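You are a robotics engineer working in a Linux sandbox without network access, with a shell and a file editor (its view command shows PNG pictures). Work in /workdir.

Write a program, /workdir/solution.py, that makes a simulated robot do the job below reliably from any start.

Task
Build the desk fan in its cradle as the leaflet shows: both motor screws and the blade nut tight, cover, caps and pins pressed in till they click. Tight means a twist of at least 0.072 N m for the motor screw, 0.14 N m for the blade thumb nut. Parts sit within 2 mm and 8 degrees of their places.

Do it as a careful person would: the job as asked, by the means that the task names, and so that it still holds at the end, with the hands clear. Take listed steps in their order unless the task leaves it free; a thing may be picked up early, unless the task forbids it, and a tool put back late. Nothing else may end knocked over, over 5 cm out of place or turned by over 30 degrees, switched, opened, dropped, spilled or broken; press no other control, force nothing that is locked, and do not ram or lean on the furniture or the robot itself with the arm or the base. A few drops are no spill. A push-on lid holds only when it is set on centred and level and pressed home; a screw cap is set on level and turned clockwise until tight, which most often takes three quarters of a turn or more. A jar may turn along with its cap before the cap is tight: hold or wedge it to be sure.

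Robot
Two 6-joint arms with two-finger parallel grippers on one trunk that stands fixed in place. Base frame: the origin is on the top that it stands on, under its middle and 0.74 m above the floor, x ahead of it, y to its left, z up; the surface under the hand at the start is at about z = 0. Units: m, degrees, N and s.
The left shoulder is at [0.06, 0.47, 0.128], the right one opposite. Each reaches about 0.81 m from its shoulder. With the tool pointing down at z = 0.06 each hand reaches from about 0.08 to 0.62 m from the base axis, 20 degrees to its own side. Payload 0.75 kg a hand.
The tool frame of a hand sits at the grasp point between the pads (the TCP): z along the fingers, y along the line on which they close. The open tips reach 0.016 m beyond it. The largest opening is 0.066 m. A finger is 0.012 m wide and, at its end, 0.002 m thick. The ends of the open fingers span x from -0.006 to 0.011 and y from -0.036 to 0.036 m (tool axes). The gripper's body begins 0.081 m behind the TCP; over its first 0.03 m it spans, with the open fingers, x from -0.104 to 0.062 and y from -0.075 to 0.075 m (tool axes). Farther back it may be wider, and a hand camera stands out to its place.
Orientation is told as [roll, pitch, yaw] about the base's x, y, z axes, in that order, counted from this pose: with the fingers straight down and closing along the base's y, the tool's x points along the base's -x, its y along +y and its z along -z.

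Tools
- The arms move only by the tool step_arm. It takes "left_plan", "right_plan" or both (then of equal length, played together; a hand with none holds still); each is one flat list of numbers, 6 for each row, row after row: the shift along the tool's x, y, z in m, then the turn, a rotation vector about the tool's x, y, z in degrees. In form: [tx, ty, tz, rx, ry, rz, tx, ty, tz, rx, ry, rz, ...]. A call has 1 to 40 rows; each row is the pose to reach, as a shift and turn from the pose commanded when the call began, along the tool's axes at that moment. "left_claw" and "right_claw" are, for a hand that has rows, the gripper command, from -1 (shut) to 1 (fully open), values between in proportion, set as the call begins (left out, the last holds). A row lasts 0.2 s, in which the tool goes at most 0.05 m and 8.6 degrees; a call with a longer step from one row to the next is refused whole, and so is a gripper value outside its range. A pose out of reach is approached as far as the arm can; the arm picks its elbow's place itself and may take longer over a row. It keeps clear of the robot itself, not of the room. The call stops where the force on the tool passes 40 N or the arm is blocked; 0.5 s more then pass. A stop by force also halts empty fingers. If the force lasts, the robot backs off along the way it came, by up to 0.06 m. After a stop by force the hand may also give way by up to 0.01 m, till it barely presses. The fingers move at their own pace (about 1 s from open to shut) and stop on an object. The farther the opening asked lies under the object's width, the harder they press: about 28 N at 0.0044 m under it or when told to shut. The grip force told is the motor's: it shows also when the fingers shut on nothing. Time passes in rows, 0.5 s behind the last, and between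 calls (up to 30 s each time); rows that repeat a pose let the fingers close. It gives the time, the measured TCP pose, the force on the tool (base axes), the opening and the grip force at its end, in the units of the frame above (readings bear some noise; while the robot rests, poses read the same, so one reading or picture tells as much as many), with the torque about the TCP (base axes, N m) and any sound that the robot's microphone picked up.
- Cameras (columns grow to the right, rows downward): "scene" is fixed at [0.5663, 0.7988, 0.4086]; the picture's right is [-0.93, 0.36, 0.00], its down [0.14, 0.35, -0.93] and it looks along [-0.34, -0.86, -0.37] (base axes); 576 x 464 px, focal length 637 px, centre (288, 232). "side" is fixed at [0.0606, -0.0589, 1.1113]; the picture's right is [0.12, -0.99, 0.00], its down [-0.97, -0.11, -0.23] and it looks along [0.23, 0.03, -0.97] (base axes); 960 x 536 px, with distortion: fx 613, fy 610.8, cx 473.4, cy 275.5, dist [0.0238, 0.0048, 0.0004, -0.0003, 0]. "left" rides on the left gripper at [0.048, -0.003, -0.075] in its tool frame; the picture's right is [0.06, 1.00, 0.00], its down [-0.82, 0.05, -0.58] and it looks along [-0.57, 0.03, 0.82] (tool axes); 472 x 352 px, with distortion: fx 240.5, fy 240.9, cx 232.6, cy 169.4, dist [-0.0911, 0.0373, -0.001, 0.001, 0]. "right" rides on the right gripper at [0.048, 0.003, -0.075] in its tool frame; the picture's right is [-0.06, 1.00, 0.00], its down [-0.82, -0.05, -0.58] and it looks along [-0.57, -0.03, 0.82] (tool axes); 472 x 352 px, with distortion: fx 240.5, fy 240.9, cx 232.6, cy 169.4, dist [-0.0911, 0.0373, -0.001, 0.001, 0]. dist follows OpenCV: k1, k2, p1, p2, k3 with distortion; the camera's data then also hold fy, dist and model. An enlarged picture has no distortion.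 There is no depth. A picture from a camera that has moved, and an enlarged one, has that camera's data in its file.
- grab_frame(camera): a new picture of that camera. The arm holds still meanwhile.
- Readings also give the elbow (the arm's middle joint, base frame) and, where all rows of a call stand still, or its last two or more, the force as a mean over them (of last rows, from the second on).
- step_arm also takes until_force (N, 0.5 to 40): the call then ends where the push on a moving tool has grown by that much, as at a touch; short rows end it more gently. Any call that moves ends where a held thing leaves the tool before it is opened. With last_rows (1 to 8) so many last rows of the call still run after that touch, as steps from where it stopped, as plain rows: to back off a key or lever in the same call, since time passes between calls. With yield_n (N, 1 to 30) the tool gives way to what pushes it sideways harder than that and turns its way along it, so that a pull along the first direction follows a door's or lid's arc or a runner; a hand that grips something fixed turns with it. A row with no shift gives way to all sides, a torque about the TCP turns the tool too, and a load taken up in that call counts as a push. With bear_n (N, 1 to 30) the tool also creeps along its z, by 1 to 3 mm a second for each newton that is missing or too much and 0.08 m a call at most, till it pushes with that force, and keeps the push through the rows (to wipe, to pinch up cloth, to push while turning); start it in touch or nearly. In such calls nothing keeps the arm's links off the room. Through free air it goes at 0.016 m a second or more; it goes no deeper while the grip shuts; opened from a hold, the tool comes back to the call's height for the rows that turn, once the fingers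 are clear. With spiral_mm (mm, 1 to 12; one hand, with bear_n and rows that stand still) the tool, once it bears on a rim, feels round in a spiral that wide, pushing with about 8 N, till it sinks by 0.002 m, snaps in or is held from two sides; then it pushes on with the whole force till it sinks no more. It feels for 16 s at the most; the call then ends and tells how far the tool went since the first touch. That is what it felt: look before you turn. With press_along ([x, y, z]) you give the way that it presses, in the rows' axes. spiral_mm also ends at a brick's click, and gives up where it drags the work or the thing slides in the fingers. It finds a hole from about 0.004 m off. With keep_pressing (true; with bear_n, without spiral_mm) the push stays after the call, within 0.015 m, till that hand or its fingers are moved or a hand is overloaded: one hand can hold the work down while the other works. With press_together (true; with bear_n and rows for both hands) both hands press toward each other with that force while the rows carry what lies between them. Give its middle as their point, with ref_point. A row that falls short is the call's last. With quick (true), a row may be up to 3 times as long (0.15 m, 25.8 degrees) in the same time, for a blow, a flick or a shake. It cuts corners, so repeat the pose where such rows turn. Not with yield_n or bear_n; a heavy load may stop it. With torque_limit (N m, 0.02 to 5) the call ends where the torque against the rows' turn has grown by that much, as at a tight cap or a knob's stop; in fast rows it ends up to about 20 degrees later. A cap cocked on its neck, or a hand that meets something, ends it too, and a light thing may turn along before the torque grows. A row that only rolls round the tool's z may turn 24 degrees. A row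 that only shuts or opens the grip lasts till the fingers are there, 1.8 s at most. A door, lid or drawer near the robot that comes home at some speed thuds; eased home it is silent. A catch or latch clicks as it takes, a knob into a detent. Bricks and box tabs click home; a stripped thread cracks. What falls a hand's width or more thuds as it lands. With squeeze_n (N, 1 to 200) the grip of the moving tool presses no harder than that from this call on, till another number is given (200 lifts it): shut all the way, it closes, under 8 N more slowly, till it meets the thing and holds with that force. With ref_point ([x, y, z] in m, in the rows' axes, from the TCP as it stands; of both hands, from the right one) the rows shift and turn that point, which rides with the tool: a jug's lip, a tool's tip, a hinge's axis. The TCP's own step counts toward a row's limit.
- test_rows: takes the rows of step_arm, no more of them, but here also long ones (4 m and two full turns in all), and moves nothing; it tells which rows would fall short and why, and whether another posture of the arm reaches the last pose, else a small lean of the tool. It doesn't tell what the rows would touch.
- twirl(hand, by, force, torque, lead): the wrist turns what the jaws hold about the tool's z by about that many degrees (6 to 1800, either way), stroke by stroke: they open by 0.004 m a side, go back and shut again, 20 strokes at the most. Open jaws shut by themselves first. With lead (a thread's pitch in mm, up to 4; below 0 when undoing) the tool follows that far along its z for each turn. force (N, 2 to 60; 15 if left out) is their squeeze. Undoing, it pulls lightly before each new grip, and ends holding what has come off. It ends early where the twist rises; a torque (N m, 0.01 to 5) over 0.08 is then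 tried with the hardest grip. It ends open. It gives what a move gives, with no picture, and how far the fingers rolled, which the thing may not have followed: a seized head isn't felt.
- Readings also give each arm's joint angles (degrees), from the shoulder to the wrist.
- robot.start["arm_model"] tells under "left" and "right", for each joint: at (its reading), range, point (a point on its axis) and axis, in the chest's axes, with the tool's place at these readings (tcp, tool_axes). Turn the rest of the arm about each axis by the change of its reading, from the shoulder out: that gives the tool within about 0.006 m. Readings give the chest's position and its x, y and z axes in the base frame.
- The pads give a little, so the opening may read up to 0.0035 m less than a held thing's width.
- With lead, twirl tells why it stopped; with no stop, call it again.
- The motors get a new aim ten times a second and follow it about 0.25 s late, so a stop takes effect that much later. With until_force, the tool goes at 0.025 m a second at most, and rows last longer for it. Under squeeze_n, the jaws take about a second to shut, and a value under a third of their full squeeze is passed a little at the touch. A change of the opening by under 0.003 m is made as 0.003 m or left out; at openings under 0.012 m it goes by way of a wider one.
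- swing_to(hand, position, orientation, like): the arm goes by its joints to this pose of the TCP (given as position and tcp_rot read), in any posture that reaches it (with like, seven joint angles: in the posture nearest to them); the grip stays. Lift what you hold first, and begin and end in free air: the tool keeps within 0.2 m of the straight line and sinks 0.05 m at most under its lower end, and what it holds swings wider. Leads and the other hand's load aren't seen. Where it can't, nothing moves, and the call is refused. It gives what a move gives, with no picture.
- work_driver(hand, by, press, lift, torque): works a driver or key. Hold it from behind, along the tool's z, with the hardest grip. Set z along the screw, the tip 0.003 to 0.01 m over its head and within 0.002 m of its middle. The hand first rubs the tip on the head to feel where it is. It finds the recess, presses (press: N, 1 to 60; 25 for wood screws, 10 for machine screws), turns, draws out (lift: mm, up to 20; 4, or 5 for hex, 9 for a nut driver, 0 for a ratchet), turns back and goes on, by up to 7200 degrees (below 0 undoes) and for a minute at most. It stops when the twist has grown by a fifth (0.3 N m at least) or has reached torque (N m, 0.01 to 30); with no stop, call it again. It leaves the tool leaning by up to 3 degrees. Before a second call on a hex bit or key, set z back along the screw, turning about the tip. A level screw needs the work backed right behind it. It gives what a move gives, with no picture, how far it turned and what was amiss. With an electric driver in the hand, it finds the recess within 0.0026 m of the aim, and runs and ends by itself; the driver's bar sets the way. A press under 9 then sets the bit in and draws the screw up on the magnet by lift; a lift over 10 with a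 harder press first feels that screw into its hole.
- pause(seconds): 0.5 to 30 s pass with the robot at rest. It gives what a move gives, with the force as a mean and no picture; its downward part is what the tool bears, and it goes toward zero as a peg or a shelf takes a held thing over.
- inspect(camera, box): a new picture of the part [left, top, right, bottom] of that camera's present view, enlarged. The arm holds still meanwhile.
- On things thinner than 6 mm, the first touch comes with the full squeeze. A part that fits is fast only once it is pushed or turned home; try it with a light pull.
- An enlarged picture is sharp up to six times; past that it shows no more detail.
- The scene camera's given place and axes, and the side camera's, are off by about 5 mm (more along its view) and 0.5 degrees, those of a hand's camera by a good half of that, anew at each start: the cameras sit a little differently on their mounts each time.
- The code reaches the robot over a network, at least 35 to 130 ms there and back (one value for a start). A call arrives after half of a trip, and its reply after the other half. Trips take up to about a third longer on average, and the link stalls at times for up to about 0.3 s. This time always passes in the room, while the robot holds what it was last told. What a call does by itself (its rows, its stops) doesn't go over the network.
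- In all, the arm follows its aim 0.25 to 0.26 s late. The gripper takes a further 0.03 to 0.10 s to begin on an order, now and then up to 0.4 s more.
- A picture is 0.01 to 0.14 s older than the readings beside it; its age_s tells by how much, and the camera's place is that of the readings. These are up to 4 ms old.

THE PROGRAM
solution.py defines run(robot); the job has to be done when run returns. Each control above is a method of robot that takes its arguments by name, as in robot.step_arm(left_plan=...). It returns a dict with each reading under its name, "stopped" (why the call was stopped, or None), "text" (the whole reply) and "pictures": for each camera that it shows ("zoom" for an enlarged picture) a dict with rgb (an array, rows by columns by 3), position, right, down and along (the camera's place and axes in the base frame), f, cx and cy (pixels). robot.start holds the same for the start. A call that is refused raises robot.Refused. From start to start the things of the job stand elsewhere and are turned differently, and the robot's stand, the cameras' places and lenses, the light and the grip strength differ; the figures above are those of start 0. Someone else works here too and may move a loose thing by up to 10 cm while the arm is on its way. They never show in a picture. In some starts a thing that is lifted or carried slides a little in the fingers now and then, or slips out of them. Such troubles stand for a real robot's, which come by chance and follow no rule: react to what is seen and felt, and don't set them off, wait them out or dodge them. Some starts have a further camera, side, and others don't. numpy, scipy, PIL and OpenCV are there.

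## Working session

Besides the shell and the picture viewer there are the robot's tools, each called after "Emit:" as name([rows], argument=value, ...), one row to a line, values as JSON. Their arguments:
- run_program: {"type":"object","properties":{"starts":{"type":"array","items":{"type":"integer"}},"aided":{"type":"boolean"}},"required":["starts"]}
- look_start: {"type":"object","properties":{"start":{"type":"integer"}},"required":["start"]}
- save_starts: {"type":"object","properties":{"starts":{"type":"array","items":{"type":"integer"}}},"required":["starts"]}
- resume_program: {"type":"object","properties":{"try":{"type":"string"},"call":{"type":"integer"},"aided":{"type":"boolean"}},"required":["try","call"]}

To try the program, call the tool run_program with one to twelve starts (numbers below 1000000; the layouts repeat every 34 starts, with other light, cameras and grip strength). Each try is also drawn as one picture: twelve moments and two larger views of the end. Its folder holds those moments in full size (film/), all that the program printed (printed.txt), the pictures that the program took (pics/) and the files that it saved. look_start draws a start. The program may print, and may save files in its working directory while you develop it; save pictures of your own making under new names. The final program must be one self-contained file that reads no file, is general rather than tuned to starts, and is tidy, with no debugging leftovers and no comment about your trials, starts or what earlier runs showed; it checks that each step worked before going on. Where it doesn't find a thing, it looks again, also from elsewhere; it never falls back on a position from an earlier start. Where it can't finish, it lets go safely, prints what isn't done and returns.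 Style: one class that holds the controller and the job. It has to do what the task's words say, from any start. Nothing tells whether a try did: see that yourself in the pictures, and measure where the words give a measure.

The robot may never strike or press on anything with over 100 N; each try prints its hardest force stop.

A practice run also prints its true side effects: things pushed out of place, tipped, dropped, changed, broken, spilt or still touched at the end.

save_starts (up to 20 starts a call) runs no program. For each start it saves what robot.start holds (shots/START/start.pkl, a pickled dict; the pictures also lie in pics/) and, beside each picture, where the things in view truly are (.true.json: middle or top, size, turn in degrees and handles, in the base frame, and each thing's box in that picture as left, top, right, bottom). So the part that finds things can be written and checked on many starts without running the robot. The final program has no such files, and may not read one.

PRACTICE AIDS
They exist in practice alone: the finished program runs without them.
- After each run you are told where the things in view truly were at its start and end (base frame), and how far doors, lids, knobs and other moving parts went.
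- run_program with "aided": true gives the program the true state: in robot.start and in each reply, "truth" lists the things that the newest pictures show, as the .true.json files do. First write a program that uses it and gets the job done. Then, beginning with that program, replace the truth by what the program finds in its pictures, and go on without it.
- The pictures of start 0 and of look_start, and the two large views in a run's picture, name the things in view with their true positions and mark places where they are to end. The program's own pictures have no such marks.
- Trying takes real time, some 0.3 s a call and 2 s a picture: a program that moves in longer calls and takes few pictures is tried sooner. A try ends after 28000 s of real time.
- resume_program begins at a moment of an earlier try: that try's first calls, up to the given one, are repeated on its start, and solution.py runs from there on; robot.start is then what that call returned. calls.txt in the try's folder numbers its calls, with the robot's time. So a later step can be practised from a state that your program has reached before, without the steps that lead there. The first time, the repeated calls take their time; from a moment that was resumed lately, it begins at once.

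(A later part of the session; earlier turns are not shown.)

View /workdir/v/a.png

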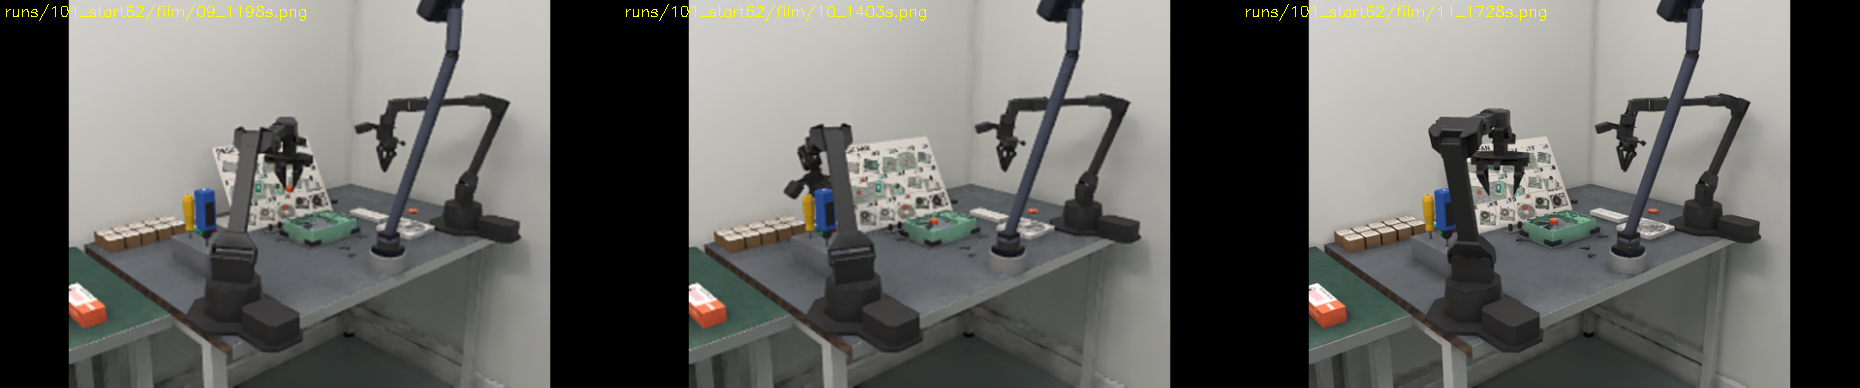

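```bash
cd /workdir; cat src/42_survey.py; cat dev/ol.py; grep -n "^28 \|^62 " ck/index.txt; ls ck | grep "^28"
```

```text
    # ---------------------------------------------------------------- survey

    def go_and_see(self, arm, target, distance, floor, slant=(0, 0), scatter=14):
        """Takes the arm to a free posture in which its camera sees the target; tells whether there was one.

        floor: the least height of the fingers' ends. scatter: how far (degrees) the slant may stray.
        """
        self.park(self.other(arm))
        best = (np.inf, None)
        for attempt in range(260):
            if attempt > 90 and best[1] is not None:
                break
            away = self.random.normal(0, scatter * (0.4 + attempt / 130), 2)
            far = distance * self.random.uniform(0.92, 1.08 + attempt / 1000)
            pose = self.eye_pose(arm, target, far, self.random.uniform(-180, 180), away + slant)
            goal = posture(arm.base, pose)
            if goal is None or apply(pose, OPEN_ENDS)[:, 2].min() < floor or goal[2] < 30 * DEG:
                continue
            cost = norm(away) / 10 + np.abs(goal - self.angles(arm)).max() * 0.5
            if cost < best[0] and self.room(arm, goal, width=OPEN).min() > 0.022:
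                sight = np.linspace(target, (pose @ arm.mount)[:3, 3], 12)[4:]
                if self.gaps(sight).min() > 0.012:
                    best = (cost, goal)
        if best[1] is not None:
            self.travel(arm, best[1], rest=3)
            if arm.width < 0.05:
                self.set_claw(arm, OPEN)
        return best[1] is not None

    def nearer(self, point):
        """Both arms, the one nearer to the point first."""
        return sorted(self.arms, key=lambda arm: norm(arm.base[:2, 3] - point[:2]))

    def panorama(self, arm):
        """Four enlarged pictures of what lies beyond the fingers, joined into one."""
        tiles = [self.snap(arm, arm.size * corner, arm.size * np.add(corner, 0.35))
                 for corner in itertools.product((0.18, 0.47), (0.02, 0.31))]
        whole, size = SimpleNamespace(**vars(tiles[-1])), np.array(tiles[0].image.shape[1::-1])
        rays = np.array([(np.array([(0, 0), size]) - tile.centre) / tile.f for tile in tiles])
        low, high = np.sort(rays[:, 0], 0)[1], np.sort(rays[:, 1], 0)[-2]
        whole.centre, total = -low * whole.f, 0
        fade = np.outer(*(np.minimum(np.arange(n), np.arange(n)[::-1]) + 0.01 for n in size[::-1])).astype(np.float32)
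        for tile in tiles:
            scale = whole.f / tile.f
            layers = np.dstack([tile.image * fade[..., None], fade])
            total = total + cv2.warpAffine(layers, np.c_[np.eye(2) * scale, whole.centre - tile.centre * scale],
                                           ((high - low) * whole.f).astype(int))
        whole.image = np.round(total[..., :3] / np.maximum(total[..., 3:], 1e-6)).astype(np.uint8)
        return whole

    def note_leaflet(self, pictures):
        """Narrows the room kept for the leaflet to where it stands."""
        guesses = [guess for picture in pictures
                   for guess in self.search(LEAFLET, picture, shift(0.195), 60, range(-12, 13), 4, 2)]
        fits = [self.fit(LEAFLET, pictures, guess, (30, 30, 1, 0.3, 0.3, 5), 8) for guess in guesses]
        best = max(fits, key=lambda fit: fit.count, default=None)
        if best and best.share > 0.7 and best.count > 60:
            self.blocks["leaflet"] = np.array([(*apply(best.pose, (0.1 + 0.006 * i, 0, 0))[:2] / MM, heading(best.pose),
                                                102 - 6 * i, 213, 0, 26 + 20.8 * i) for i in range(13)])

    def sweep(self, spots):
        """Overlapping pictures of the bench round the spots."""
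        pictures = []
        for arm in self.arms:
            for x, y in spots:
                if (y > 0) == (arm is self.left) and self.go_and_see(arm, (x, y, 0), 0.29, 0.1):
                    pictures.append(self.panorama(arm))
        return pictures
"""offline helpers for the world-frame code"""
import sys; sys.path.insert(0,'/workdir/dev')
import run as RUNMOD
from run import *
from mont import mont
from scipy.spatial import cKDTree
import inspect as _i
B=FanBuilder.__new__(FanBuilder)
def ck(name):
    b=FanBuilder.__new__(FanBuilder); b.__dict__.update(pickle.load(open(f'/workdir/ck/{name}.pkl','rb'))[1]); return b
def defaults(fn): return {k:v.default for k,v in _i.signature(fn).parameters.items()}
def overlay(p,items,scale=1,gain=1.0,crop=None,screens=(),rad=14):
    im=cv2.resize(np.clip(p.image*gain,0,255).astype(np.uint8)[:,:,::-1],None,fx=scale,fy=scale,interpolation=cv2.INTER_CUBIC).copy(); al=[]
    for m,X in items:
        P,D,W=B.edges(m,X,p,screens)
        if not len(P): continue
        u,n,s=B.outline(p,X,P,D); o,c=B.match(p,u,n,W,np.maximum(0.7e-3*s,1.5)); al.append(u)
        for a,oo,cc,ss in zip(u,o,c,s):
            ok=cc>2.5 and abs(oo)<3*np.hypot(.25,.08e-3*ss)
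            cv2.circle(im,tuple(np.round(((a+.5)*scale-.5)*16).astype(int)),rad,(255,0,255) if ok else (0,0,255) if cc>2.5 else (0,255,255),-1,cv2.LINE_AA,4)
    if crop is not None and al:
        u=np.vstack(al)*scale; lo=np.maximum(u.min(0)-crop,0).astype(int); hi=(u.max(0)+crop).astype(int); im=im[lo[1]:hi[1],lo[0]:hi[0]]
    return im.copy()
def rgb(p,gain=1): return np.clip(p.image*gain,0,255).astype(np.uint8)[:,:,::-1].copy()
def refine(fn,par,free,views,reach=(1.5,1.0,0.7,0.5,0.5),slack=(30,30,30,8,8,8),sig=2.0):
    """views: list of [pictures, pose]; fits the parameters named in free together with the poses"""
    par=dict(par); p0=np.array([par[k] for k in free],float)
    for rc in reach:
        m=fn(**par); ms=[fn(**dict(par,**{k:par[k]+1e-3})) for k in free]
        H=np.eye(len(free))/sig**2; g=(p0-[par[k] for k in free])/sig**2
        for v in views:
            r=B.fit(m,v[0],v[1],slack,rc); v[1]=r.pose; v[2:]=[r]
            A=[];b=[];w=[]
            for p in v[0]:
                P,D,W=B.edges(m,v[1],p)
                if not len(P): continue
                u,n,s=B.outline(p,v[1],P,D); o,c=B.match(p,u,n,W,np.maximum(rc*1e-3*s,1.5))
                cols=[]
                for m2 in ms:
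                    P2,_,_=B.edges(m2,v[1],p); d,i=cKDTree(P2).query(P)
                    u2=B.project(p,apply(v[1],P2[i]))[0]; cols.append(np.where(d<2e-5,((u2-u)*n).sum(1)/s*1e6,0))
                for k in range(6):
                    e=np.zeros(6); e[k]=1e-6; u2=B.project(p,apply(v[1]@motion(e),P))[0]; cols.append(((u2-u)*n).sum(1)/s*1e6)
                A.append(np.array(cols).T); b.append(o/s*1e3); nz=np.hypot(.25/s*1e3,.08)
                w.append(np.clip((c-1)/4,0,1)*np.clip(1-(o/s*1e3/np.maximum(rc,4*nz))**2,0,1)**2/(3*nz)**2)
            if not A: continue
            A=np.vstack(A);b=np.concatenate(b);w=np.concatenate(w); N=A.T@(A*w[:,None]); r=A.T@(w*b); k=len(free)
            N[k:,k:]+=np.diag(1/(np.array(slack)*np.r_[1,1,1,[17.45]*3])**2)
            S=N[:k,k:]@np.linalg.inv(N[k:,k:]); H+=N[:k,:k]-S@N[k:,:k]; g=g+r[:k]-S@r[k:]
        d=np.linalg.solve(H,g)
        for k,x in zip(free,d): par[k]+=float(x)
    sd=np.sqrt(np.diag(np.linalg.inv(H)))
    print(', '.join(f'{k}={par[k]:.2f}({s:.2f})' for k,s in zip(free,sd)),'| share',[round(float(v[2].share),2) for v in views])
    return par
def unpack(p): p.image=p.image.astype(np.float32); return p
def closeups(name,starts=(0,5)):
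    return [(t,unpack(p)) for S in starts for t,p in pickle.load(open(f'/workdir/data/close{S}.pkl','rb')) if name in t['name']]
def survey(S): return [unpack(p) for p in pickle.load(open(f'/workdir/data/sv{S}.pkl','rb'))]
def rect(p,X,z,xr,yr,s=0.15,grid=10,gain=1.0):
    xs=np.arange(xr[0],xr[1],s); ys=np.arange(yr[1],yr[0],-s)
    G=np.stack(np.meshgrid(xs,ys),-1); P=np.concatenate([G,np.full(G.shape[:2]+(1,),z)],-1)/1000
    u=B.project(p,apply(X,P))[0].astype(np.float32)
    im=np.clip(cv2.remap(p.image,u,None,cv2.INTER_CUBIC)[:,:,::-1]*gain,0,255).astype(np.uint8).copy(); o=im.copy()
    if grid:
        for x in np.arange(np.ceil(xr[0]/grid)*grid,xr[1],grid):
            i=int(round((x-xr[0])/s)); cv2.line(o,(i,0),(i,len(ys)),(0,0,255),1); [cv2.putText(m,'%g'%x,(i+2,len(ys)-4),0,0.4,(0,255,255)) for m in(im,o)]
        for y in np.arange(np.ceil(yr[0]/grid)*grid,yr[1],grid):
            i=int(round((yr[1]-y)/s)); cv2.line(o,(0,i),(len(xs),i),(0,0,255),1); [cv2.putText(m,'%g'%y,(2,i-2),0,0.4,(0,255,255)) for m in(im,o)]
    return cv2.addWeighted(im,0.75,o,0.25,0)
def ray(p,u):
    C=inverse(p.view); return C[:3,3],unit(C[:3,:3]@np.r_[(np.array(u)-p.centre)/p.f,1])
def tri(*obs):
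    A=np.zeros((3,3)); b=np.zeros(3)
    for p,u in obs:
        o,d=ray(p,u); M=np.eye(3)-np.outer(d,d); A+=M; b+=M@o
    return np.linalg.solve(A,b)
def bp(p,u,z):
    o,d=ray(p,u); return o+d*(z-o[2])/d[2]
def ck(name):
    b=FanBuilder.__new__(FanBuilder); b.__dict__.update(load(f'/workdir/ck/{name}.pkl')[1]); b.blocks['spares']=np.array(BENCH['spares'],float); [t.__dict__.setdefault('tried',[]) for t in b.things]; return b
def rundir(r=None): return f'/workdir/runs/{r}' if r and os.path.isdir(f'/workdir/runs/{r}') else sorted(glob.glob(f'/workdir/runs/{r or ""}*'))[-1]
def pic(n,r=None):
    p=load(f'{rundir(r)}/p/{int(n):04d}.pkl'); p.image=cv2.imdecode(p.image,1).astype(np.float32); return p
def shown(p,gain=1.2,raw=False):
    im=rgb(p,gain)
    if not raw:
        for n,(r,sc,g) in p.fits.items():
            o=overlay(p,[(MODELS[n],r.pose)],gain=gain,screens=sc,rad=28); m=(o!=rgb(p,gain)).any(2); im[m]=o[m]
    return im
def world(S):
    """an offline builder on a saved start, with the things from the truth"""
    from truths import truth
    st=pickle.load(open(f'/workdir/shots/{S}/start.pkl','rb')); b=FanBuilder(SimpleNamespace(start=st)); off=truth(S)[1]
    for a in b.arms:
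        a.errors[:2]=-off[:2]-(-.293,.02); a.base,a.zeros,a.mount=b.geometry(a,a.errors); a.read=PARKED*(a.side,1,1,1,1,1)
    b.note_stands(); RUNMOD.START=S; things_from_truth(b); return b
KEYS=dict(housing=HOUSING,eared=MOTOR,rotor=ROTOR,nut=NUT,pack=BATTERY,board=BOARD,cover=COVER,wheel=WHEEL,guard=GUARD,pin=PIN,hub=HUB)
def true_at(S,P):
    from truths import truth
    k=next(k for k,p in KEYS.items() if p is P); return [t for t in truth(S)[0] if k in t['name']]
DATA=(0,5,7,10,12,18,21,1,6,9)
def mosaic(P,z,xr=(-330,420),yr=(-600,600),cell=2.0):
    xs=np.arange(xr[1],xr[0],-cell); ys=np.arange(yr[1],yr[0],-cell)
    G=np.stack(np.meshgrid(xs,ys,indexing='ij'),-1); Q=np.concatenate([G,np.full(G.shape[:2]+(1,),z)],-1)*MM
    out=np.zeros(G.shape[:2]+(3,),np.uint8); best=np.zeros(G.shape[:2])
    for p in P:
        u,d=B.project(p,Q); h,w=p.image.shape[:2]; C=inverse(p.view)[:3,3]
        ok=(u[...,0]>1)&(u[...,1]>1)&(u[...,0]<w-2)&(u[...,1]<h-2)&(d>.02)
        ok[ok]=~B.behind_fingers(p,Q[ok]); v=ok*unit(C-Q)[...,2]
        im=cv2.remap(cv2.GaussianBlur(p.image,(0,0),max(.3,cell*MM*p.f/C[2]*.35)),u.astype(np.float32),None,cv2.INTER_LINEAR); m=v>best; out[m]=np.clip(im[m][:,::-1],0,255); best[m]=v[m]
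    return out,lambda x,y:(int(round((yr[1]-y)/cell)),int(round((xr[1]-x)/cell)))
def draw_blocks(im,px,blocks,col=(0,0,255)):
    for x,y,yaw,a,b_,r,top in blocks:
        Q=apply(lying(x,y,yaw),np.c_[oblong(-a,a,-b_,b_,r),np.zeros(76)]); cv2.polylines(im,[np.array([px(*q[:2]) for q in Q],np.int32)],True,col,1)
def surveyed(S):
    b=world(S); b.things=b.things[:1]; b.blocks={k:v for k,v in b.blocks.items() if not k[-1].isdigit() or 'driver' in k}; P=survey(S)
    Q=[p for p in P if inverse(p.view)[0,3]>0.02 and abs(inverse(p.view)[1,3])<.33]; b.note_leaflet(Q); return b,P
def staged(S):
    """offline builder with the leaflet and the pins as they were seen"""
    b=world(S); P=survey(S); b.note_leaflet([p for p in P if inverse(p.view)[0,3]>0.02 and abs(inverse(p.view)[1,3])<.33])
    f=f'/workdir/data/pinposes{S}.pkl'
    if not os.path.exists(f):
        if os.path.exists(f'/workdir/data/pins{S}.pkl'): X=[(t['w'],B.pin_seen([unpack(p) for p in ps[:2]],t['w'],9)) for t,ps in pickle.load(open(f'/workdir/data/pins{S}.pkl','rb'))]
        else: X=[(t['w'],B.pin_fits(b.views_of(t['w'],P)[0],t['w'],4,[(t['w'][2]/MM,t['tilt'])])[0].pose) for t in true_at(S,PIN)]
        pickle.dump([x if x is None else shift(*w-apply(x,(0,0,.016)))@x for w,x in X],open(f,'wb'))
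    for t,X in zip([t for t in b.things if t.part is PIN],pickle.load(open(f,'rb'))):
        if X is not None: b.note_thing(t,X)
    return b
def why(b,t,grasps=None,n=2):
    rows=[]
    for a in b.arms:
        for k,g in enumerate(grasps or b.grasps(t)):
            T=t.pose@g; Q=[posture(a.base,X) for X in (T,T@shift(z=-.05),raised(T,.025))]
            if any(q is None for q in Q): continue
            w=t.part.width+t.part.spare; body,fing=(x.min()/MM for x in b.clearance(a,Q,w,None,[t.name],True))
            rows.append((min(body-8,fing+.5),body,fing,a,Q,w,k,180-tilt(T)))
    out=[]
    for m,body,fing,a,Q,w,k,tl in sorted(rows,key=lambda r:-r[0])[:n]:
        c,r=b.balls(a,Q,w,None); nb=len(BODY); names=[x for x in b.blocks if x!=t.name]
        G=np.array([(b.gaps(c,blocks=b.blocks[x])-r).min(0) for x in names])
        out.append(f'{a.name[0]}{k} lean {tl:.0f} body {body:.0f} {names[G[:,1:nb].min(1).argmin()]} fing {fing:.1f} {names[G[:,nb:].min(1).argmin()]}')
    return f'{len(rows)} reach; '+' | '.join(out)
def panoramas(r,lo,hi):
    """the panoramas among the recorded pictures"""
    N=sorted(int(f[:-4]) for f in os.listdir(rundir(r)+'/p')); N=[n for n in N if lo<=n<=hi]; out=[]; i=0
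    while i+3<len(N):
        if N[i+3]-N[i]==3:
            tiles=[pic(n,r) for n in N[i:i+4]]; b=FanBuilder.__new__(FanBuilder); b.snap=lambda *a:tiles.pop(0)
            out.append(b.panorama(SimpleNamespace(size=np.ones(2)))); out[-1].fits={}; i+=4
        else: i+=1
    return out
def survey_of(r):
    """builder after the survey (without pins) and the survey's pictures"""
    import re
    S=int(r.split('start')[1]); L=open(rundir(r)+'/log.txt').read()
    lo=int(re.search(r'\[(\d+) .*===== finding the parts',L)[1]); hi=int(re.search(r'\[(\d+) .*detect housing',L)[1])
    b=ck(f'{S}_survey'); b.seen=[t.pose for t in b.all_of(PIN)]
    for t in b.all_of(PIN): b.note_thing(t,None)
    return b,panoramas(r,lo+1,hi)
SVY=(0,1,2,3,4,6,7,10,12,18,21,23)
def svy(S,pictures=True):
    d,P,ch,org,pins=load(f'/workdir/data/svy{S}.pkl'); b=FanBuilder.__new__(FanBuilder); b.__dict__.update(d)
    return b,[unpack(p) for p in P] if pictures else None,ch.astype(np.float32),org,pins
def why(b,t,rough=True,n=4,grasps=None):
    rows=[]
    for a in b.arms:
        for k,g in enumerate(grasps or b.grasps(t,rough)):
            T=t.pose@g.pose; Q=[posture(a.base,X) for X in (T,T@shift(z=-.05),raised(T,.025))]
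            if any(q is None for q in Q): continue
            body,fing=(x.min()/MM for x in b.clearance(a,Q,g.opening,None,[t.name],True))
            rows.append((min(body-8,fing+1.5),body,fing,a,Q,g.opening,k,180-tilt(T)))
    out=[]
    for m,body,fing,a,Q,w,k,tl in sorted(rows,key=lambda r:-r[0])[:n]:
        c,r=b.balls(a,Q,w,None); nb=len(BODY); names=[x for x in b.blocks if x!=t.name]
        G=np.array([(b.gaps(c,blocks=b.blocks[x])-r).min(0) for x in names])
        out.append(f'{a.name[0]}{k} lean {tl:.0f} body {body:.0f} {names[G[:,1:nb].min(1).argmin()]} {G[:,1:nb].min()/MM:.0f} fing {fing:.1f} {names[G[:,nb:].min(1).argmin()]}')
    return f'{len(rows)} reach; '+' | '.join(out)
955:28 cal 093_start28 80
957:28 survey 093_start28 228
959:28 clear 093_start28 329
961:28 housing 093_start28 359
963:28 motor 093_start28 397
28_cal.pkl
28_clear.pkl
28_housing.pkl
28_motor.pkl
28_survey.pkl
```

```bash
cd /workdir; cat src/50_things.py
```

```text
    # ---------------------------------------------------------------- things

    def add_thing(self, part, pose):
        thing = SimpleNamespace(part=part, name=f"{part.name} {len(self.things)}", fitted=False, tight=False,
                                pressed=False, fallen=False, since=0, tried=[])
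        self.things.append(thing)
        self.note_thing(thing, pose)
        return thing

    def note_thing(self, thing, pose, anchor=True):
        """Records where a thing is (None: unknown) and the room that it takes.

        anchor: whether later looks are to keep to this height.
        """
        thing.pose, part = pose, thing.part
        if pose is None:
            self.blocks.pop(thing.name, None)
            return
        if anchor:
            thing.height = apply(pose, part.model.middle)[2]
        if tilt(pose) < 12:
            blocks = HOLLOW if part is HOUSING and thing.fitted else part.blocks
            blocks = blocks + (0, 0, heading(pose), 0, 0, 0, pose[2, 3] / MM)
            blocks[:, :2] = apply(pose, blocks[:, :3] * (MM, MM, 0))[:, :2] / MM
        else:
            thing.pose = belly_down(pose) if part.lies and tilt(pose) < 168 else pose
            balls = part.balls[part.balls[:, 3] > MM] if part.lies else part.balls
            (x, y, z), r = apply(pose, balls[:, :3]).T / MM, balls[:, 3] / MM
            blocks = np.c_[x, y, 0 * r, r, r, r, z + r]
        self.blocks[thing.name] = blocks

    def all_of(self, part):
        return [thing for thing in self.things if thing.part is part]

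    def the(self, part):
        return self.all_of(part)[0]

    @staticmethod
    def middle(thing):
        return apply(thing.pose, thing.part.model.middle)

    def screens(self, arm, thing):
        """The other things that may hide some of the thing from the arm's camera."""
        screens = [(CRADLE, shift())] * bool(thing.part.lies)
        for other in self.things:
            if arm.load is not None and other is arm.load.thing:
                if other is not thing:
                    screens.append((other.part.model, self.tool(arm) @ arm.load.pose))
            elif other is not thing and other.name in self.blocks:
                apart = norm(other.pose[:2, 3] - thing.pose[:2, 3])
                if apart < other.part.radius + thing.part.radius + 0.03:
                    screens.append((WHIRL if other.part is ROTOR and other.fitted else other.part.model, other.pose))
        return screens

    def close_up(self, arm, part, pose, margin):
        return self.picture(arm, apply(pose, part.balls[:, :3]), margin + part.balls[:, 3].max() / MM)

    @staticmethod
    def slack(part, aside, up, lean, spin):
        return aside, aside, up, lean, lean, spin if part.fold else 0.01

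    def locate(self, arm, thing, radius, askew=False):
        """Fits a thing in a new picture; it is sought that far (mm) from where it was.

        askew: whether it may also be higher or lower, or tilted.
        """
        part, screens, upright = thing.part, self.screens(arm, thing), tilt(thing.pose) < 30 or not thing.part.lies
        picture = self.close_up(arm, part, thing.pose, radius + 3)
        guesses = [thing.pose]
        if radius > 3:
            yaws = (-5, 0, 5)
            if upright and (radius > 10 or not part.fold):
                yaws = range(0, 360 // (part.fold or 360), 4)
            guesses += self.search(part.model, picture, thing.pose, radius, yaws, 1, 2, screens)
        if part is DRIVER and radius > 10:
            guesses = [guess @ turn(z=yaw) for guess in guesses for yaw in range(0, 360, 90)]
        free, reach, least = 8 if radius > 3 else 2, 2 + askew, 0.0
        if part is SCREW and upright:
            leans = ((0, 0), (10, 0), (-10, 0), (0, 10), (0, -10))[:5 if askew else 1]
            leans = [shift(z=0.016) @ turn(x, y) @ shift(z=-0.016) for x, y in leans]
            guesses, reach, least = [guess @ lean for guess in guesses for lean in leans], 1.2, 0.6 if askew else 0.48
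        slack = self.slack(part, free, *(3, 4) if askew else (1.5, 0.4), free) if upright else (1, 8, 8, 10, 2, 0.01)
        fits = [self.fit(part.model, [picture], guess, slack, reach, screens,
                         raised(guess, thing.height - apply(guess, part.model.middle)[2])) for guess in guesses]
        best = max(fits, key=lambda fit: fit.merit)
        if part is SCREW and upright:
            best = self.refit_screw(picture, best, thing.height, screens)
        clear = self.proof(part.model, best.pose, picture, screens) > best.shown * (0.3 if part is SCREW else 0.45)
        if clear and best.share > 0.5 and best.exact > least and best.count > (50 if thing.fitted else 25):
            self.note_thing(thing, best.pose, askew)
            return True
        return False

    def refit_screw(self, picture, first, height, screens):
        """The best fit of a standing screw round a first one: its rims lie so close that a fit may be one rim off."""
        plumb = shift(*apply(first.pose, (0, 0, 0.016))[:2], height - SCREW.model.middle[2])
        fits = [self.fit(SCREW.model, [picture], shift(*aside) @ plumb, self.slack(SCREW, 2, 1.5, 0.4, 0), 1, screens)
                for aside in [(0, 0), *disc(0.6 * MM)[::12], *disc(1.1 * MM)[4::9]]]
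        return max([first, *fits], key=lambda fit: fit.merit)

    def look_at(self, thing, askew=False, slant=(0, 0)):
        """Takes a camera to where the thing was; returns the arm that then sees it, or None."""
        middle = self.middle(thing)
        for arm in self.nearer(middle):
            if self.go_and_see(arm, middle, 0.14 + thing.part.radius, middle[2] + 0.035, slant, 10):
                return arm if self.locate(arm, thing, 12, askew) else None
        return None

    def check_load(self, arm):
        """Fits the held thing in a new picture; tells whether it was seen."""
        load, part = arm.load, arm.load.part
        if not self.holds(arm):
            raise Trouble(f"the {part.name} isn't held")
        picture = self.close_up(arm, part, self.tool(arm) @ load.pose, 7)
        bit = apply(picture.tool @ load.pose, [(0, 0, 0), (0, 0, 0.06)])
        details = [self.picture(arm, bit, 10, 6)] if part is DRIVER else []
        pivot, small = picture.tool @ shift(*FINGER_ENDS), part in (SCREW, PIN)
        slack = self.slack(part, 2, 1.5, 6 if small else 3, 3)
        slips, rolls = (0, 1, -1) if part is SCREW else (0,), (0, 6, -6) if small else (0,)
        near = list(itertools.product(slips, (0,), (0, 6, -6), rolls, (0,)))
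        far = [(*slid, 0, 0) for slid in itertools.product((0, 4, -4), (0, 4, -3), (0, 12, -12, 24, -24)) if any(slid)]
        far += itertools.product((0,), (0,), (0, 12, -12), (0,), (10, -10, 20, -20))
        fits = []
        for slides, least in ((near, 0.85 if small else 0.6), (far, 0.7 if small else 0.45)):
            for x, z, lean, roll, skew in slides:
                moved = pivot @ shift(x * MM, 0, z * MM) @ turn(roll, lean, skew) @ shift(*-FINGER_ENDS)
                fit = self.fit(part.model, [picture, *details], moved @ load.pose, slack, 1.2 if part is SCREW else 2.5,
                               prior=picture.tool @ load.taken if slides is near else None)
                fits.append((fit.merit * (1 if slides is near else 0.8), slides is far, fit))
            _, slid, best = max(fits, key=lambda item: item[0])
            if best.share > least and best.count > 20:
                load.pose = inverse(picture.tool) @ best.pose
                if slid or norm(step_of(inverse(load.taken) @ load.pose) / UNITS / slack) > 2.5:
                    load.taken = load.pose
                return True
        return False

    @staticmethod
    def holds(arm):
        return arm.load.width - min(5 * MM, arm.load.width / 2) < arm.width < arm.load.width + 3.5 * MM

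    # ------------------------------------------------------------- searching

    @staticmethod
    def attitudes(part, tumbled):
        """How a loose part may lie at the origin, each with the turns on the level that make it look different.

        tumbled: whether it may be propped up any way.
        """
        if part.lies:
            propped = [(part.level, lean) for lean in range(180, 40 if part is TIPPED_MOTOR else 0, -22)]
            lies = propped if tumbled else part.lies
            return [(lie(part, height, lean), range(0, 360 if 10 < lean < 170 else 1, 8)) for height, lean in lies]
        pitch = 360 // (part.fold or 360)
        leans = [shift(z=0.009 * lean * part.radius) @ turn(y=lean) @ turn(z=spin)
                 for lean in (17, 34, 51)[:3 if tumbled else 1] for spin in range(0, pitch, 45 if tumbled else 60)]
        return [(shift(), range(0, pitch, 5))] + [(lean, range(0, 360, 5 if part.fold else 45)) for lean in leans]

    def likeness(self, part, pictures, guess, screens):
        """How well all the pictures bear out the part near the guess, and its fit in each."""
        poses, slack = [guess] * len(pictures), self.slack(part, 6, 6, 14, 14)
        for reach in (3, 1):
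            fits = [self.fit(part.model, [picture], pose, slack, reach, screens)
                    for picture, pose in zip(pictures, poses)]
            poses = [fit.pose for fit in fits]
        found = sum(fit.exact * fit.shown + self.proof(part.model, fit.pose, picture, screens)
                    for picture, fit in zip(pictures, fits))
        apart = step_of(shift(*-part.model.middle) @ inverse(poses[0]) @ poses[-1] @ shift(*part.model.middle)) / UNITS
        balls = part.balls[part.balls[:, 3] > MM * bool(part.lies)]
        fixtures = np.vstack([self.blocks[name] for name in ("plate", "brackets", "rack")])
        sunk = max(min((balls[:, 3] - self.gaps(apply(pose, balls[:, :3]), blocks=fixtures)).max() for pose in poses),
                   -self.gaps(apply(poses[0], part.model.middle)) - 3 * MM) / MM
        share = found / (2 * max(sum(fit.shown for fit in fits), 130) + 20) - max(sunk - 2, 0) / 20
        return share - max(norm(apart[3:5]) - 8, 0) / 100 - max(norm(apart[:3]) - 5, 0) / 50, fits

    def seen(self, kinds, pictures, rests, radius, tumbled):
        """The kind and pose of a loose part that all the pictures show that near (mm) to a resting place, or None."""
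        screens = [(CRADLE, shift())]
        screens += [(thing.part.model, thing.pose) for thing in self.things if thing.fitted and thing.part is not ROTOR]
        best, kind = (0.61, ()), None
        for part, picture, rest in itertools.product(kinds, pictures, rests):
            grain = max(part.radius / (22 * MM), radius / 25, 1)
            guesses = [guess for pose, yaws in self.attitudes(part, tumbled)
                       for guess in self.search(part.model, picture, shift(*rest) @ pose, radius, yaws, grain, 2)]
            slack = self.slack(part, 6, 6, 14, 14)
            fits = [self.fit(part.model, [picture], guess, slack, 2.5 * grain, screens) for guess in guesses]
            for rough in sorted(fits, key=lambda fit: -fit.merit)[:4 if tumbled else 3]:
                result = self.likeness(part, pictures, rough.pose, screens)
                if result[0] > best[0]:
                    best, kind = result, part
        views = [(picture, fit.pose) for picture, fit in zip(pictures, best[1]) if fit.count > 30]
        if not views:
            return None
        middles = np.array([apply(pose, kind.model.middle) for _, pose in views])
        rays = unit(middles - [inverse(picture.view)[:3, 3] for picture, _ in views])
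        weights = np.eye(3) - 0.9 * rays[:, :, None] * rays[:, None]
        middle = np.linalg.solve(weights.sum(0), np.einsum("nij,nj->i", weights, middles))
        return SimpleNamespace(part=kind, pose=self.at_rest(kind, middle, blend(views[0][1], views[-1][1], 0.5)))

    def at_rest(self, part, middle, attitude):
        """The pose of a part with that middle and attitude, made exact if it is nearly flat on bench or cradle."""
        (x, y, _), height, lean = attitude[:3, 2], middle[2] / MM, tilt(attitude)
        plate = 8 * (self.gaps(middle * (1, 1, 0), blocks=self.blocks["plate"]) < 0)
        usual = (part.lies[0], part.lies[-1]) if part.lies else [(part.model.middle[2] / MM, 0)]
        flats = [(flat + rise, slope) for flat, slope in usual for rise in (0, plate)]
        near = 2.6 if part.lies else 4
        alike = [flat for flat in flats if abs(flat[0] - height) < near and abs(flat[1] - lean) < 4]
        height, lean = alike[0] if alike else (height - 0.7, lean)
        pose = lying(*middle[:2], np.degrees(np.arctan2(y, x))) @ lie(part, height, lean)
        return pose if part.lies else pose @ turn(z=heading(inverse(pose) @ attitude))

    def examine(self, kinds, spot, floors, radius=10, tumbled=False):
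        """Finds out from two sides how a loose part lies on one of the floors, that near (mm) to a spot; or None."""
        part = kinds[0]
        reach = max(part.model.middle[2], part.radius) + 3 * MM
        radius = max(radius, kinds[-1].radius / MM * bool(kinds[-1].lies))
        rests = np.array([(*spot, floor * MM) for floor in sorted(floors)])
        points, low = rests + (0, 0, part.level * MM), rests[-1, 2] + max(2 * part.model.middle[2], 0.015) + 0.012
        for arm in self.nearer(spot):
            pictures = [self.picture(arm, points, radius + reach / MM) for slant in ((12, 22), (12, -22))
                        if self.go_and_see(arm, points[-1], 0.12 + reach + radius * MM, low, slant, 7)]
            if pictures:
                return self.seen(kinds, pictures, rests, radius, tumbled)
        return None

    def remember(self, arm, thing):
        """Takes two pictures of the cradle, against which a small thing will stand out should it fall there."""
        if thing.part.radius < 0.05 and thing.part is not DRIVER:
            self.scenes = {thing.name: [(arm, self.panorama(arm)) for aside in (20, -20)
                                        if self.go_and_see(arm, (0.025, 0, 0.03), 0.31, 0.13, (10, aside), 4)]}

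    def changes(self, thing):
        """The places round the cradle where something of the thing's size has turned up since it was taken."""
        size = min(max(thing.part.radius, thing.part.model.middle[2]), 0.025)
        grid = np.mgrid[-0.16:0.19:0.003, -0.19:0.19:0.003, 0.003:0.09:0.003].reshape(3, -1).T
        score = np.full(len(grid), float(thing.name in self.scenes))
        for arm, before in self.scenes.get(thing.name, ()):
            self.park(self.other(arm))
            self.travel(arm, before.read + arm.zeros, rest=2)
            self.set_claw(arm, OPEN)
            self.settle(arm, before.tool, 0.6)
            after = self.panorama(arm)
            change = cv2.GaussianBlur(self.difference(before, after), (0, 0), size * after.f / 0.6)
            change, pixels = np.pad(change, 1, constant_values=0.04), self.project(after, grid)[0] + 1.5
            columns, rows = np.clip(pixels, 0, np.array(change.shape[::-1]) - 1).astype(int).T
            score *= change[rows, columns]
        grid, score, middles = grid[score > 0.01], score[score > 0.01], []
        for middle in grid[np.argsort(-score)][:20000]:
            if len(middles) < 3 and all(norm(middle - other) > 2 * size for other in middles) \
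                    and -2 * MM < min(self.gaps(middle), middle[2]) < size + 3 * MM:
                middles.append(middle)
        return middles

    def known(self, found):
        """Whether what was found is a thing whose place is known already, or the shaft of one."""
        placed, middle = [thing for thing in self.things if thing.pose is not None], self.middle(found)
        shafts = [apply(thing.pose, np.linspace((0, 0, 0.012), (0, 0, 0.046), 12)) for thing in placed
                  if thing.part in (MOTOR, TIPPED_MOTOR, BOARD) and found.part in (PIN, SCREW)]
        return any(norm(middle - self.middle(thing)) < 0.006 for thing in placed if thing.part is found.part) \
            or any(norm(middle - shaft).min() < 0.005 for shaft in shafts)

    def strays(self, kinds, pictures, floors=(0,)):
        """Yields what the pictures lead to of loose parts that aren't known yet."""
        tried = []
        for part, floor in itertools.product(kinds, floors):
            for middle in self.suspects(part, pictures, floor):
                known = [self.middle(thing) for thing in self.all_of(part) if thing.pose is not None]
                if all(norm(middle - other) > 0.011 for other in known + tried):
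                    tried.append(middle)
                    found = self.examine(kinds, middle[:2], [floor])
                    if found and not self.known(found):
                        yield found

    def find_pins(self, pictures):
        lost = [pin for pin in self.all_of(PIN) if pin.pose is None]
        for pin, found in zip(lost, self.strays([PIN], pictures)):
            self.note_thing(pin, found.pose)

    def sightings(self, thing, spot):
        """Yields what ever wider looks find of a thing: at a spot, in the cradle, round about, all over the bench."""
        kinds = [MOTOR, TIPPED_MOTOR] if thing.part in (MOTOR, TIPPED_MOTOR) else [thing.part]
        rounds = [SPOTS, [(x + 0.06, y - 0.07) for x, y in SPOTS]]
        if spot is not None:
            if not thing.fallen:
                yield self.examine(kinds, spot, self.floors([spot], 0.012 + thing.part.radius / 2), 12)
            for middle in self.changes(thing):
                yield self.examine(kinds, middle[:2], [middle[2] / MM - kinds[-1].level], 10, True)
            floors = self.floors([spot], 0.035 + thing.part.radius / 2)
            yield self.examine(kinds, spot, floors, 35, thing.part.radius > 0.05)
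            rounds = [[spot], spot + 0.08 * np.array(CORNERS)] + rounds
        for spots in rounds:
            pictures = self.sweep(spots)
            if pictures:
                yield from self.strays(kinds, pictures, self.floors(spots, 0.09))

    def find(self, thing):
        """Looks for a thing where it was last, then farther and farther off."""
        last, spot = thing.pose, None if thing.pose is None else self.middle(thing)[:2]
        upright = last is not None and not thing.fallen and tilt(last) < 30
        if upright and any(self.look_at(thing, True, slant) for slant in ((0, 0), (14, 12))):
            return
        self.note_thing(thing, None)
        for found in self.sightings(thing, spot):
            if found and not self.known(found):
                thing.part, thing.fallen = found.part, False
                return self.note_thing(thing, found.pose)
        self.note_thing(thing, last)
        raise Trouble(f"the {thing.part.name} wasn't found")
```

```bash
cd /workdir; cat src/60_job.py
```

```text
    # ------------------------------------------------------------------- job

    def prepare(self):
        """Calibrates both arms and finds the leaflet."""
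        self.park(self.right)
        self.match_readings()
        pictures = []
        for arm in self.arms:
            self.park(self.other(arm))
            self.calibrate(arm)
            self.go_and_see(arm, (0.19, 0, 0.03), 0.36, 0.13, (24, 10 * arm.side), 5)
            pictures.append(self.picture(arm))
        self.note_leaflet(pictures)

    def survey(self):
        """Finds the parts."""
        del self.things[1:]
        pictures = self.sweep(SPOTS)
        for part in (HOUSING, GUARD, COVER, ROTOR, MOTOR, BATTERY, BOARD, HUB, NUT, WHEEL):
            self.add_thing(part, self.detect(part, pictures))
        for spot in POSTS[:2]:
            self.add_thing(SCREW, shift(*spot))
        for _ in range(4):
            self.add_thing(PIN, None)
        self.find_pins(pictures)

    def in_the_way(self, pin):
        """Whether a pin lies in the cradle, on another part, or where the fan would keep the fingers from it."""
        points = apply(pin.pose, np.linspace((0, 0, 0), (0, 0, 0.03), 6)) * (1, 1, 0)
        parts = [thing.name for thing in self.things if thing.part not in (PIN, DRIVER) and thing.pose is not None]
        if self.gaps(points, blocks=FAN).min() < 8 * MM:
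            return True
        others = np.vstack([self.blocks[name] for name in parts])
        if self.gaps(points, blocks=others).min() < 0 and self.picks(pin, True):
            return True
        self.blocks["fan"] = FAN
        picks = self.picks(pin, True, ignore=parts)
        del self.blocks["fan"]
        return sum(pick[0] < EASY for pick in picks) < 5

    def clear_up(self):
        """Moves the pins that are in the way to the open bench."""
        def clear(pin):
            for _ in range(4):
                if not self.in_the_way(pin):
                    return
                self.set_aside(pin, holes)
            raise Trouble("a push pin is still in the way")

        holes = [shift(0.058 * a, 0.029 + 0.058 * b, 0.05) @ turn(z=yaw)
                 for a, b in CORNERS[2:] for yaw in range(0, 360, 30)]
        if any(pin.pose is None for pin in self.all_of(PIN)):
            flat = [thing.pose[:2, 3] for thing in (self.the(ROTOR), self.the(HUB)) if thing.pose is not None]
            self.find_pins(self.sweep([(0.02, 0.06), (0.02, -0.06), *flat]))
        for pin in self.all_of(PIN):
            if pin.pose is not None:
                self.persist(pin, clear, pin)

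    def mount(self, thing, guide, spots, entry, proud):
        """Takes a thing to one of the spots (mm) on the guide and checks that it sits there."""
        if thing.part in (SCREW, TIPPED_MOTOR) and tilt(thing.pose) > 30:
            self.stand_up(thing)
        fold = thing.part.fold
        yaws = np.arange(0, 360, 360 / (fold if fold in range(1, 6) else 18))
        seats = [guide.pose @ shift(*np.array(spot) * MM) @ turn(z=yaw) for spot in spots for yaw in yaws]
        fan = [other.name for other in self.things if other.fitted and other.part is not PIN]
        before = guide.pose
        way = self.fetch(thing, seats, fan + ["plate", "brackets"])
        place = inverse(before) @ way.seat
        self.insert(way.arm, guide, place, entry, proud)
        return way.arm, place

    @staticmethod
    def place_of(thing, guide, spots, proud):
        """The place on the guide at which the thing sits, or at most that far (mm) above; None if there is none."""
        part, there, loose = thing.part, inverse(guide.pose) @ thing.pose, thing.part in (SCREW, PIN)
        pitch = 360 / part.fold if part.fold in (1, 2, 4) else 1
        for spot in spots:
            place = shift(*np.array(spot) * MM) @ turn(z=round(heading(there) / pitch) * pitch)
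            x, y, z = (apply(inverse(place) @ there, part.model.middle) - part.model.middle) / MM
            if np.hypot(x, y) < 3 + loose and z < proud + 1 + 2 * loose and tilt(there) < (22 if loose else 4) \
                    and abs(heading(inverse(place) @ there)) < 5:
                return place
        return None

    def look_again(self, arm, thing, guide):
        """Looks at a thing that was let go, and at its guide."""
        if not self.locate(arm, thing, 4, True):
            arm = self.look_at(thing, True)
            if arm is None:
                raise Trouble(f"the {thing.part.name} isn't seen at its place")
        if guide.part is not None:
            self.locate(arm, guide, 2)

    def fit_in(self, thing, guide, spots, entry, proud, top=None, deeper=0.0):
        """Puts a thing in its place. With a top (mm), it is then pressed there till it snaps in, that much deeper."""
        jammed = thing.pressed and not self.snapped(thing)
        place = None if jammed else self.place_of(thing, guide, spots, proud)
        if place is None:
            arm, place = self.mount(thing, guide, spots, entry, proud)
            self.let_go(arm)
            if top is None:
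                self.look_again(arm, thing, guide)
                if self.place_of(thing, guide, spots, proud) is None:
                    raise Trouble(f"the {thing.part.name} doesn't sit at its place")
        seat = guide.pose @ place
        if top is not None:
            self.note_thing(thing, seat)
            if not self.snapped(thing):
                self.thumb(thing, top)
            if not self.snapped(thing):
                raise Trouble(f"the {thing.part.name} doesn't snap in")
        if thing.part in (HOUSING, MOTOR):
            seat = lying(*thing.pose[:2, 3], heading(thing.pose), seat[2, 3])
        thing.fitted = True
        self.note_thing(thing, thing.pose if thing.part is SCREW else raised(seat, -deeper * MM))

    def put(self, thing, *arguments, **options):
        self.persist(thing, self.fit_in, thing, *arguments, **options)

    def hold_down(self, arm):
        """Presses shut fingers on the floor of the battery bay, so that the driver's magnet can't lift the fan."""
        spot = apply(self.the(HOUSING).pose, (0.008, -0.05, 0.042))
        outward = lying(*spot[:2], np.degrees(np.arctan2(*(spot - arm.base[:3, 3])[1::-1])), spot[2])
        goal = tool_at(outward @ turn(y=-28) @ turn(z=-150))
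        self.set_claw(arm, 0)
        self.travel(arm, goal @ shift(z=-0.03), rest=1)
        self.glide(arm, goal, 0.005, rest=2)
        list(self.press(arm, goal, FINGER_ENDS, (3, 5)))

    def drive_screw(self, arm, screw):
        """Sets the driver's bit in the screw and presses, which runs it, till its clutch clicks."""
        load, motor = arm.load, self.the(MOTOR)
        holes = [apply(motor.pose, (x, 0, 0.0305)) for x in (0.026, -0.026)]
        hole = min(holes, key=lambda hole: norm(hole - self.middle(screw)))
        yaw = np.degrees(np.arctan2(*(hole - arm.base[:3, 3])[1::-1])) - heading(load.hold @ DOWN)

        def goal(height):
            head = apply(screw.pose, (0, 0, 0.017)) if tilt(screw.pose) > 6 and height > 0 else hole
            return lying(*head[:2], yaw, hole[2] + height * MM) @ inverse(load.pose)

        self.travel(arm, goal(25), rest=3)
        for attempt in range(5):
            self.check_load(arm)
            if attempt:
                self.locate(arm, screw, 4, True)
            nudge = shift(*apply(turn(z=137.5 * attempt), (MM * np.sqrt(attempt), 0, 0)))
            self.glide(arm, nudge @ goal(4), 0.005, rest=2)
            self.settle(arm, nudge @ goal(3), 0.4, load.pose[:3, 3], 1)
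            push = self.pushing(arm, hole, 2)
            self.glide(arm, raised(nudge @ goal(3), -6 * MM), 0.003, rest=2, push=push, learn=False)
            since, heights = len(self.heard), []
            for height in self.press(arm, nudge @ goal(-3), load.pose[:3, 3], np.linspace(9, 17, 12), 4):
                heights.append(height)
                if self.sounded("click", since) or height < -9.5 or len(heights) > 5 and heights[-5] - height < 0.7:
                    break
            self.check_load(arm)
            self.relax(arm)
            start = self.tool(arm)
            self.glide(arm, raised(start, 0.014), 0.002, rest=1, learn=False)
            self.glide(arm, raised(start, 0.034), 0.006, rest=2)
            if self.sounded("click", since) and height < -3:
                self.note_thing(screw, shift(*hole - (0, 0, 0.022)))
                screw.tight = True
                return
        raise Trouble("a motor screw doesn't come tight")

    def face_driver(self, arm, driver):
        """Finds out how the driver is turned in its stand, and returns the grasp for that, with the hand over it."""
        def cost(grasp):
            tool = driver.pose @ grasp.pose
            return grasp.cost + self.ease(arm, [tool @ shift(z=-0.105), raised(tool, 0.07)], OPEN, [driver.name])

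        self.set_claw(arm, OPEN)
        for look in range(5):
            grasp, before = min(self.grasps(driver, False), key=cost), driver.pose
            self.travel(arm, before @ grasp.pose @ shift(z=-0.105), rest=2)
            if self.locate(arm, driver, 14, True) and (look > 2 or abs(heading(inverse(before) @ driver.pose)) < 20):
                return min(self.grasps(driver, False), key=cost)
            if driver.pose is before:
                self.note_thing(driver, before @ turn(z=55))
        raise Trouble("the electric driver isn't seen in its stand")

    def drive_screws(self):
        driver, (arm, helper) = self.the(DRIVER), self.arms
        self.park(helper)
        self.pick(arm, driver, self.face_driver(arm, driver))
        arm.load.home = lying(*apply(arm.load.home, (0, 0, 0.066))[:2], heading(driver.pose), driver.pose[2, 3])
        self.glide(arm, shift(-0.02) @ self.tool(arm), 0.005, rest=1)
        self.hold_down(helper)
        for screw in self.all_of(SCREW):
            if not screw.tight:
                self.drive_screw(arm, screw)
        self.relax(helper)
        self.glide(helper, self.tool(helper) @ shift(z=-0.035), learn=False)
        self.park(helper)
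        self.put_down(arm, arm.load.home, arm.load.hold)

    def find_shaft(self):
        """Where the motor's shaft stands in the housing (mm)."""
        housing, motor = self.the(HOUSING), self.the(MOTOR)
        arm = self.look_at(motor)
        if arm is None or not self.locate(arm, housing, 2):
            raise Trouble("the motor isn't seen in the housing")
        return apply(inverse(housing.pose), apply(motor.pose, (0, 0, 0.025)))[:2] / MM

    def screw_nut(self):
        """Sets the nut on the shaft and turns it down, stroke by stroke, till it is tight."""
        nut, housing, shaft = self.the(NUT), self.the(HOUSING), self.shaft
        fan = [thing.name for thing in self.things if thing.fitted]
        seats = [housing.pose @ shift(*shaft * MM, 0.0451) @ turn(z=yaw) for yaw in range(0, 360, 30)]
        way = self.fetch(nut, seats, fan)
        arm, wound = way.arm, np.degrees(posture(way.arm.base, way.seat @ way.grasp.pose)[5]) + 145
        self.insert(arm, housing, inverse(housing.pose) @ way.seat @ turn(z=wound), 4, 2.5)
        axis, ends = self.tool(arm) @ arm.load.pose, FINGER_ENDS * (0, 0, 1)
        self.note_thing(nut, axis)
        arm.load = None
        for stroke in range(12):
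            list(self.press(arm, self.tool(arm), ends, (2,), 1))
            try:
                self.roll(arm, 145 - np.degrees(self.angles(arm)[5]), sink=MM, torque_limit=0.1)
            except Trouble as stop:
                if "torque" in str(stop) and stroke > 3 and self.tighten(arm):
                    break
            self.set_claw(arm, 0.036)
            self.roll(arm, -145 - np.degrees(self.angles(arm)[5]))
            centre = lying(*axis[:2, 3], heading(self.tool(arm) @ DOWN), housing.pose[2, 3] + 0.0441)
            goal = centre @ DOWN @ shift(*-ends)
            self.settle(arm, goal, 0.7, ends, 1.5, 5)
            self.set_claw(arm, 0)
            if not 0.02 < arm.width < 0.028:
                raise Trouble("the blade nut isn't on the shaft")
        else:
            raise Trouble("the blade nut doesn't come tight")
        self.relax(arm)
        self.set_claw(arm, 0.038)
        self.glide(arm, raised(self.tool(arm), 0.03), 0.006, rest=2)
        self.note_thing(nut, housing.pose @ shift(*shaft * MM, 0.0401) @ turn(z=heading(self.tool(arm))))
        nut.fitted = True

    def tighten(self, arm):
        """Turns the nut on slowly; tells whether the wrist's spring then bears well over the twist that is asked."""
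        for _ in range(20):
            if np.degrees(self.angles(arm)[5]) > 158:
                break
            if self.roll(arm, 2, 2, 1) > 1.6:
                return True
        return False

    def set_screws(self):
        for screw, x in zip(self.all_of(SCREW), (26, -26)):
            self.put(screw, self.the(MOTOR), [(x, 0, 13)], 8.4, 2.5)

    def set_rotor(self):
        self.shaft = self.persist(None, self.find_shaft)
        self.put(self.the(ROTOR), self.the(HOUSING), [(*self.shaft, 30.1)], 19, 3)

    def set_pins(self):
        guard, holes = self.the(GUARD), [(58.2 * a, 58.2 * b, 4) for a, b in CORNERS]
        for pin in self.all_of(PIN):
            self.put(pin, guard, holes, 15, 6, top=32, deeper=8)
            holes.remove(min(holes, key=lambda hole: norm(apply(guard.pose, np.array(hole) * MM) - pin.pose[:3, 3])))

    def steps(self):
        """The steps of the job by name, in their order."""
        the, put = self.the, self.put
        return {
            "finding the cradle": lambda: self.persist(None, self.prepare),
            "finding the parts": lambda: self.persist(None, self.survey),
            "clearing the cradle": lambda: self.persist(None, self.clear_up),
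            "housing": lambda: put(the(HOUSING), BENCH_TOP, [(0, 0, 8)], 16.2, 3),
            "motor": lambda: put(the(MOTOR), the(HOUSING), [(0, 29, 3)], 12.1, 3),
            "setting the motor screws": self.set_screws,
            "tightening the motor screws": lambda: self.persist(None, self.drive_screws),
            "rotor": self.set_rotor,
            "blade nut": lambda: self.persist(the(NUT), self.screw_nut),
            "battery": lambda: put(the(BATTERY), the(HOUSING), [(-29, -72, 38.5)], 7, 1.4),
            "speed board": lambda: put(the(BOARD), the(HOUSING), [(38, -72, 42)], 5, 2.5),
            "battery cover": lambda: put(the(COVER), the(HOUSING), [(0, -70.5, 41)], 13, 1.9, top=19),
            "speed wheel cap": lambda: put(the(WHEEL), the(HOUSING), [(38, -72, 61.5)], 10, 5.5, top=13),
            "front guard": lambda: put(the(GUARD), the(HOUSING), [(0, 29, 41)], 14, 3),
            "push pins": self.set_pins,
            "hub cap": lambda: put(the(HUB), the(GUARD), [(0, 0, 25)], 3, 3.5, top=11),
        }

    def build(self):
        """Does the job; where it can't finish, lets go and tells what isn't done."""
        steps = self.steps()
        try:
            for name in list(steps):
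                steps[name]()
                del steps[name]
            print("The fan is built.")
        except Exception as trouble:
            print(f"Not done ({trouble}): {', '.join(steps)}.")
            self.give_up()
        for arm in self.arms:
            with contextlib.suppress(Trouble):
                self.park(arm)


def run(robot):
    FanBuilder(robot).build()
```

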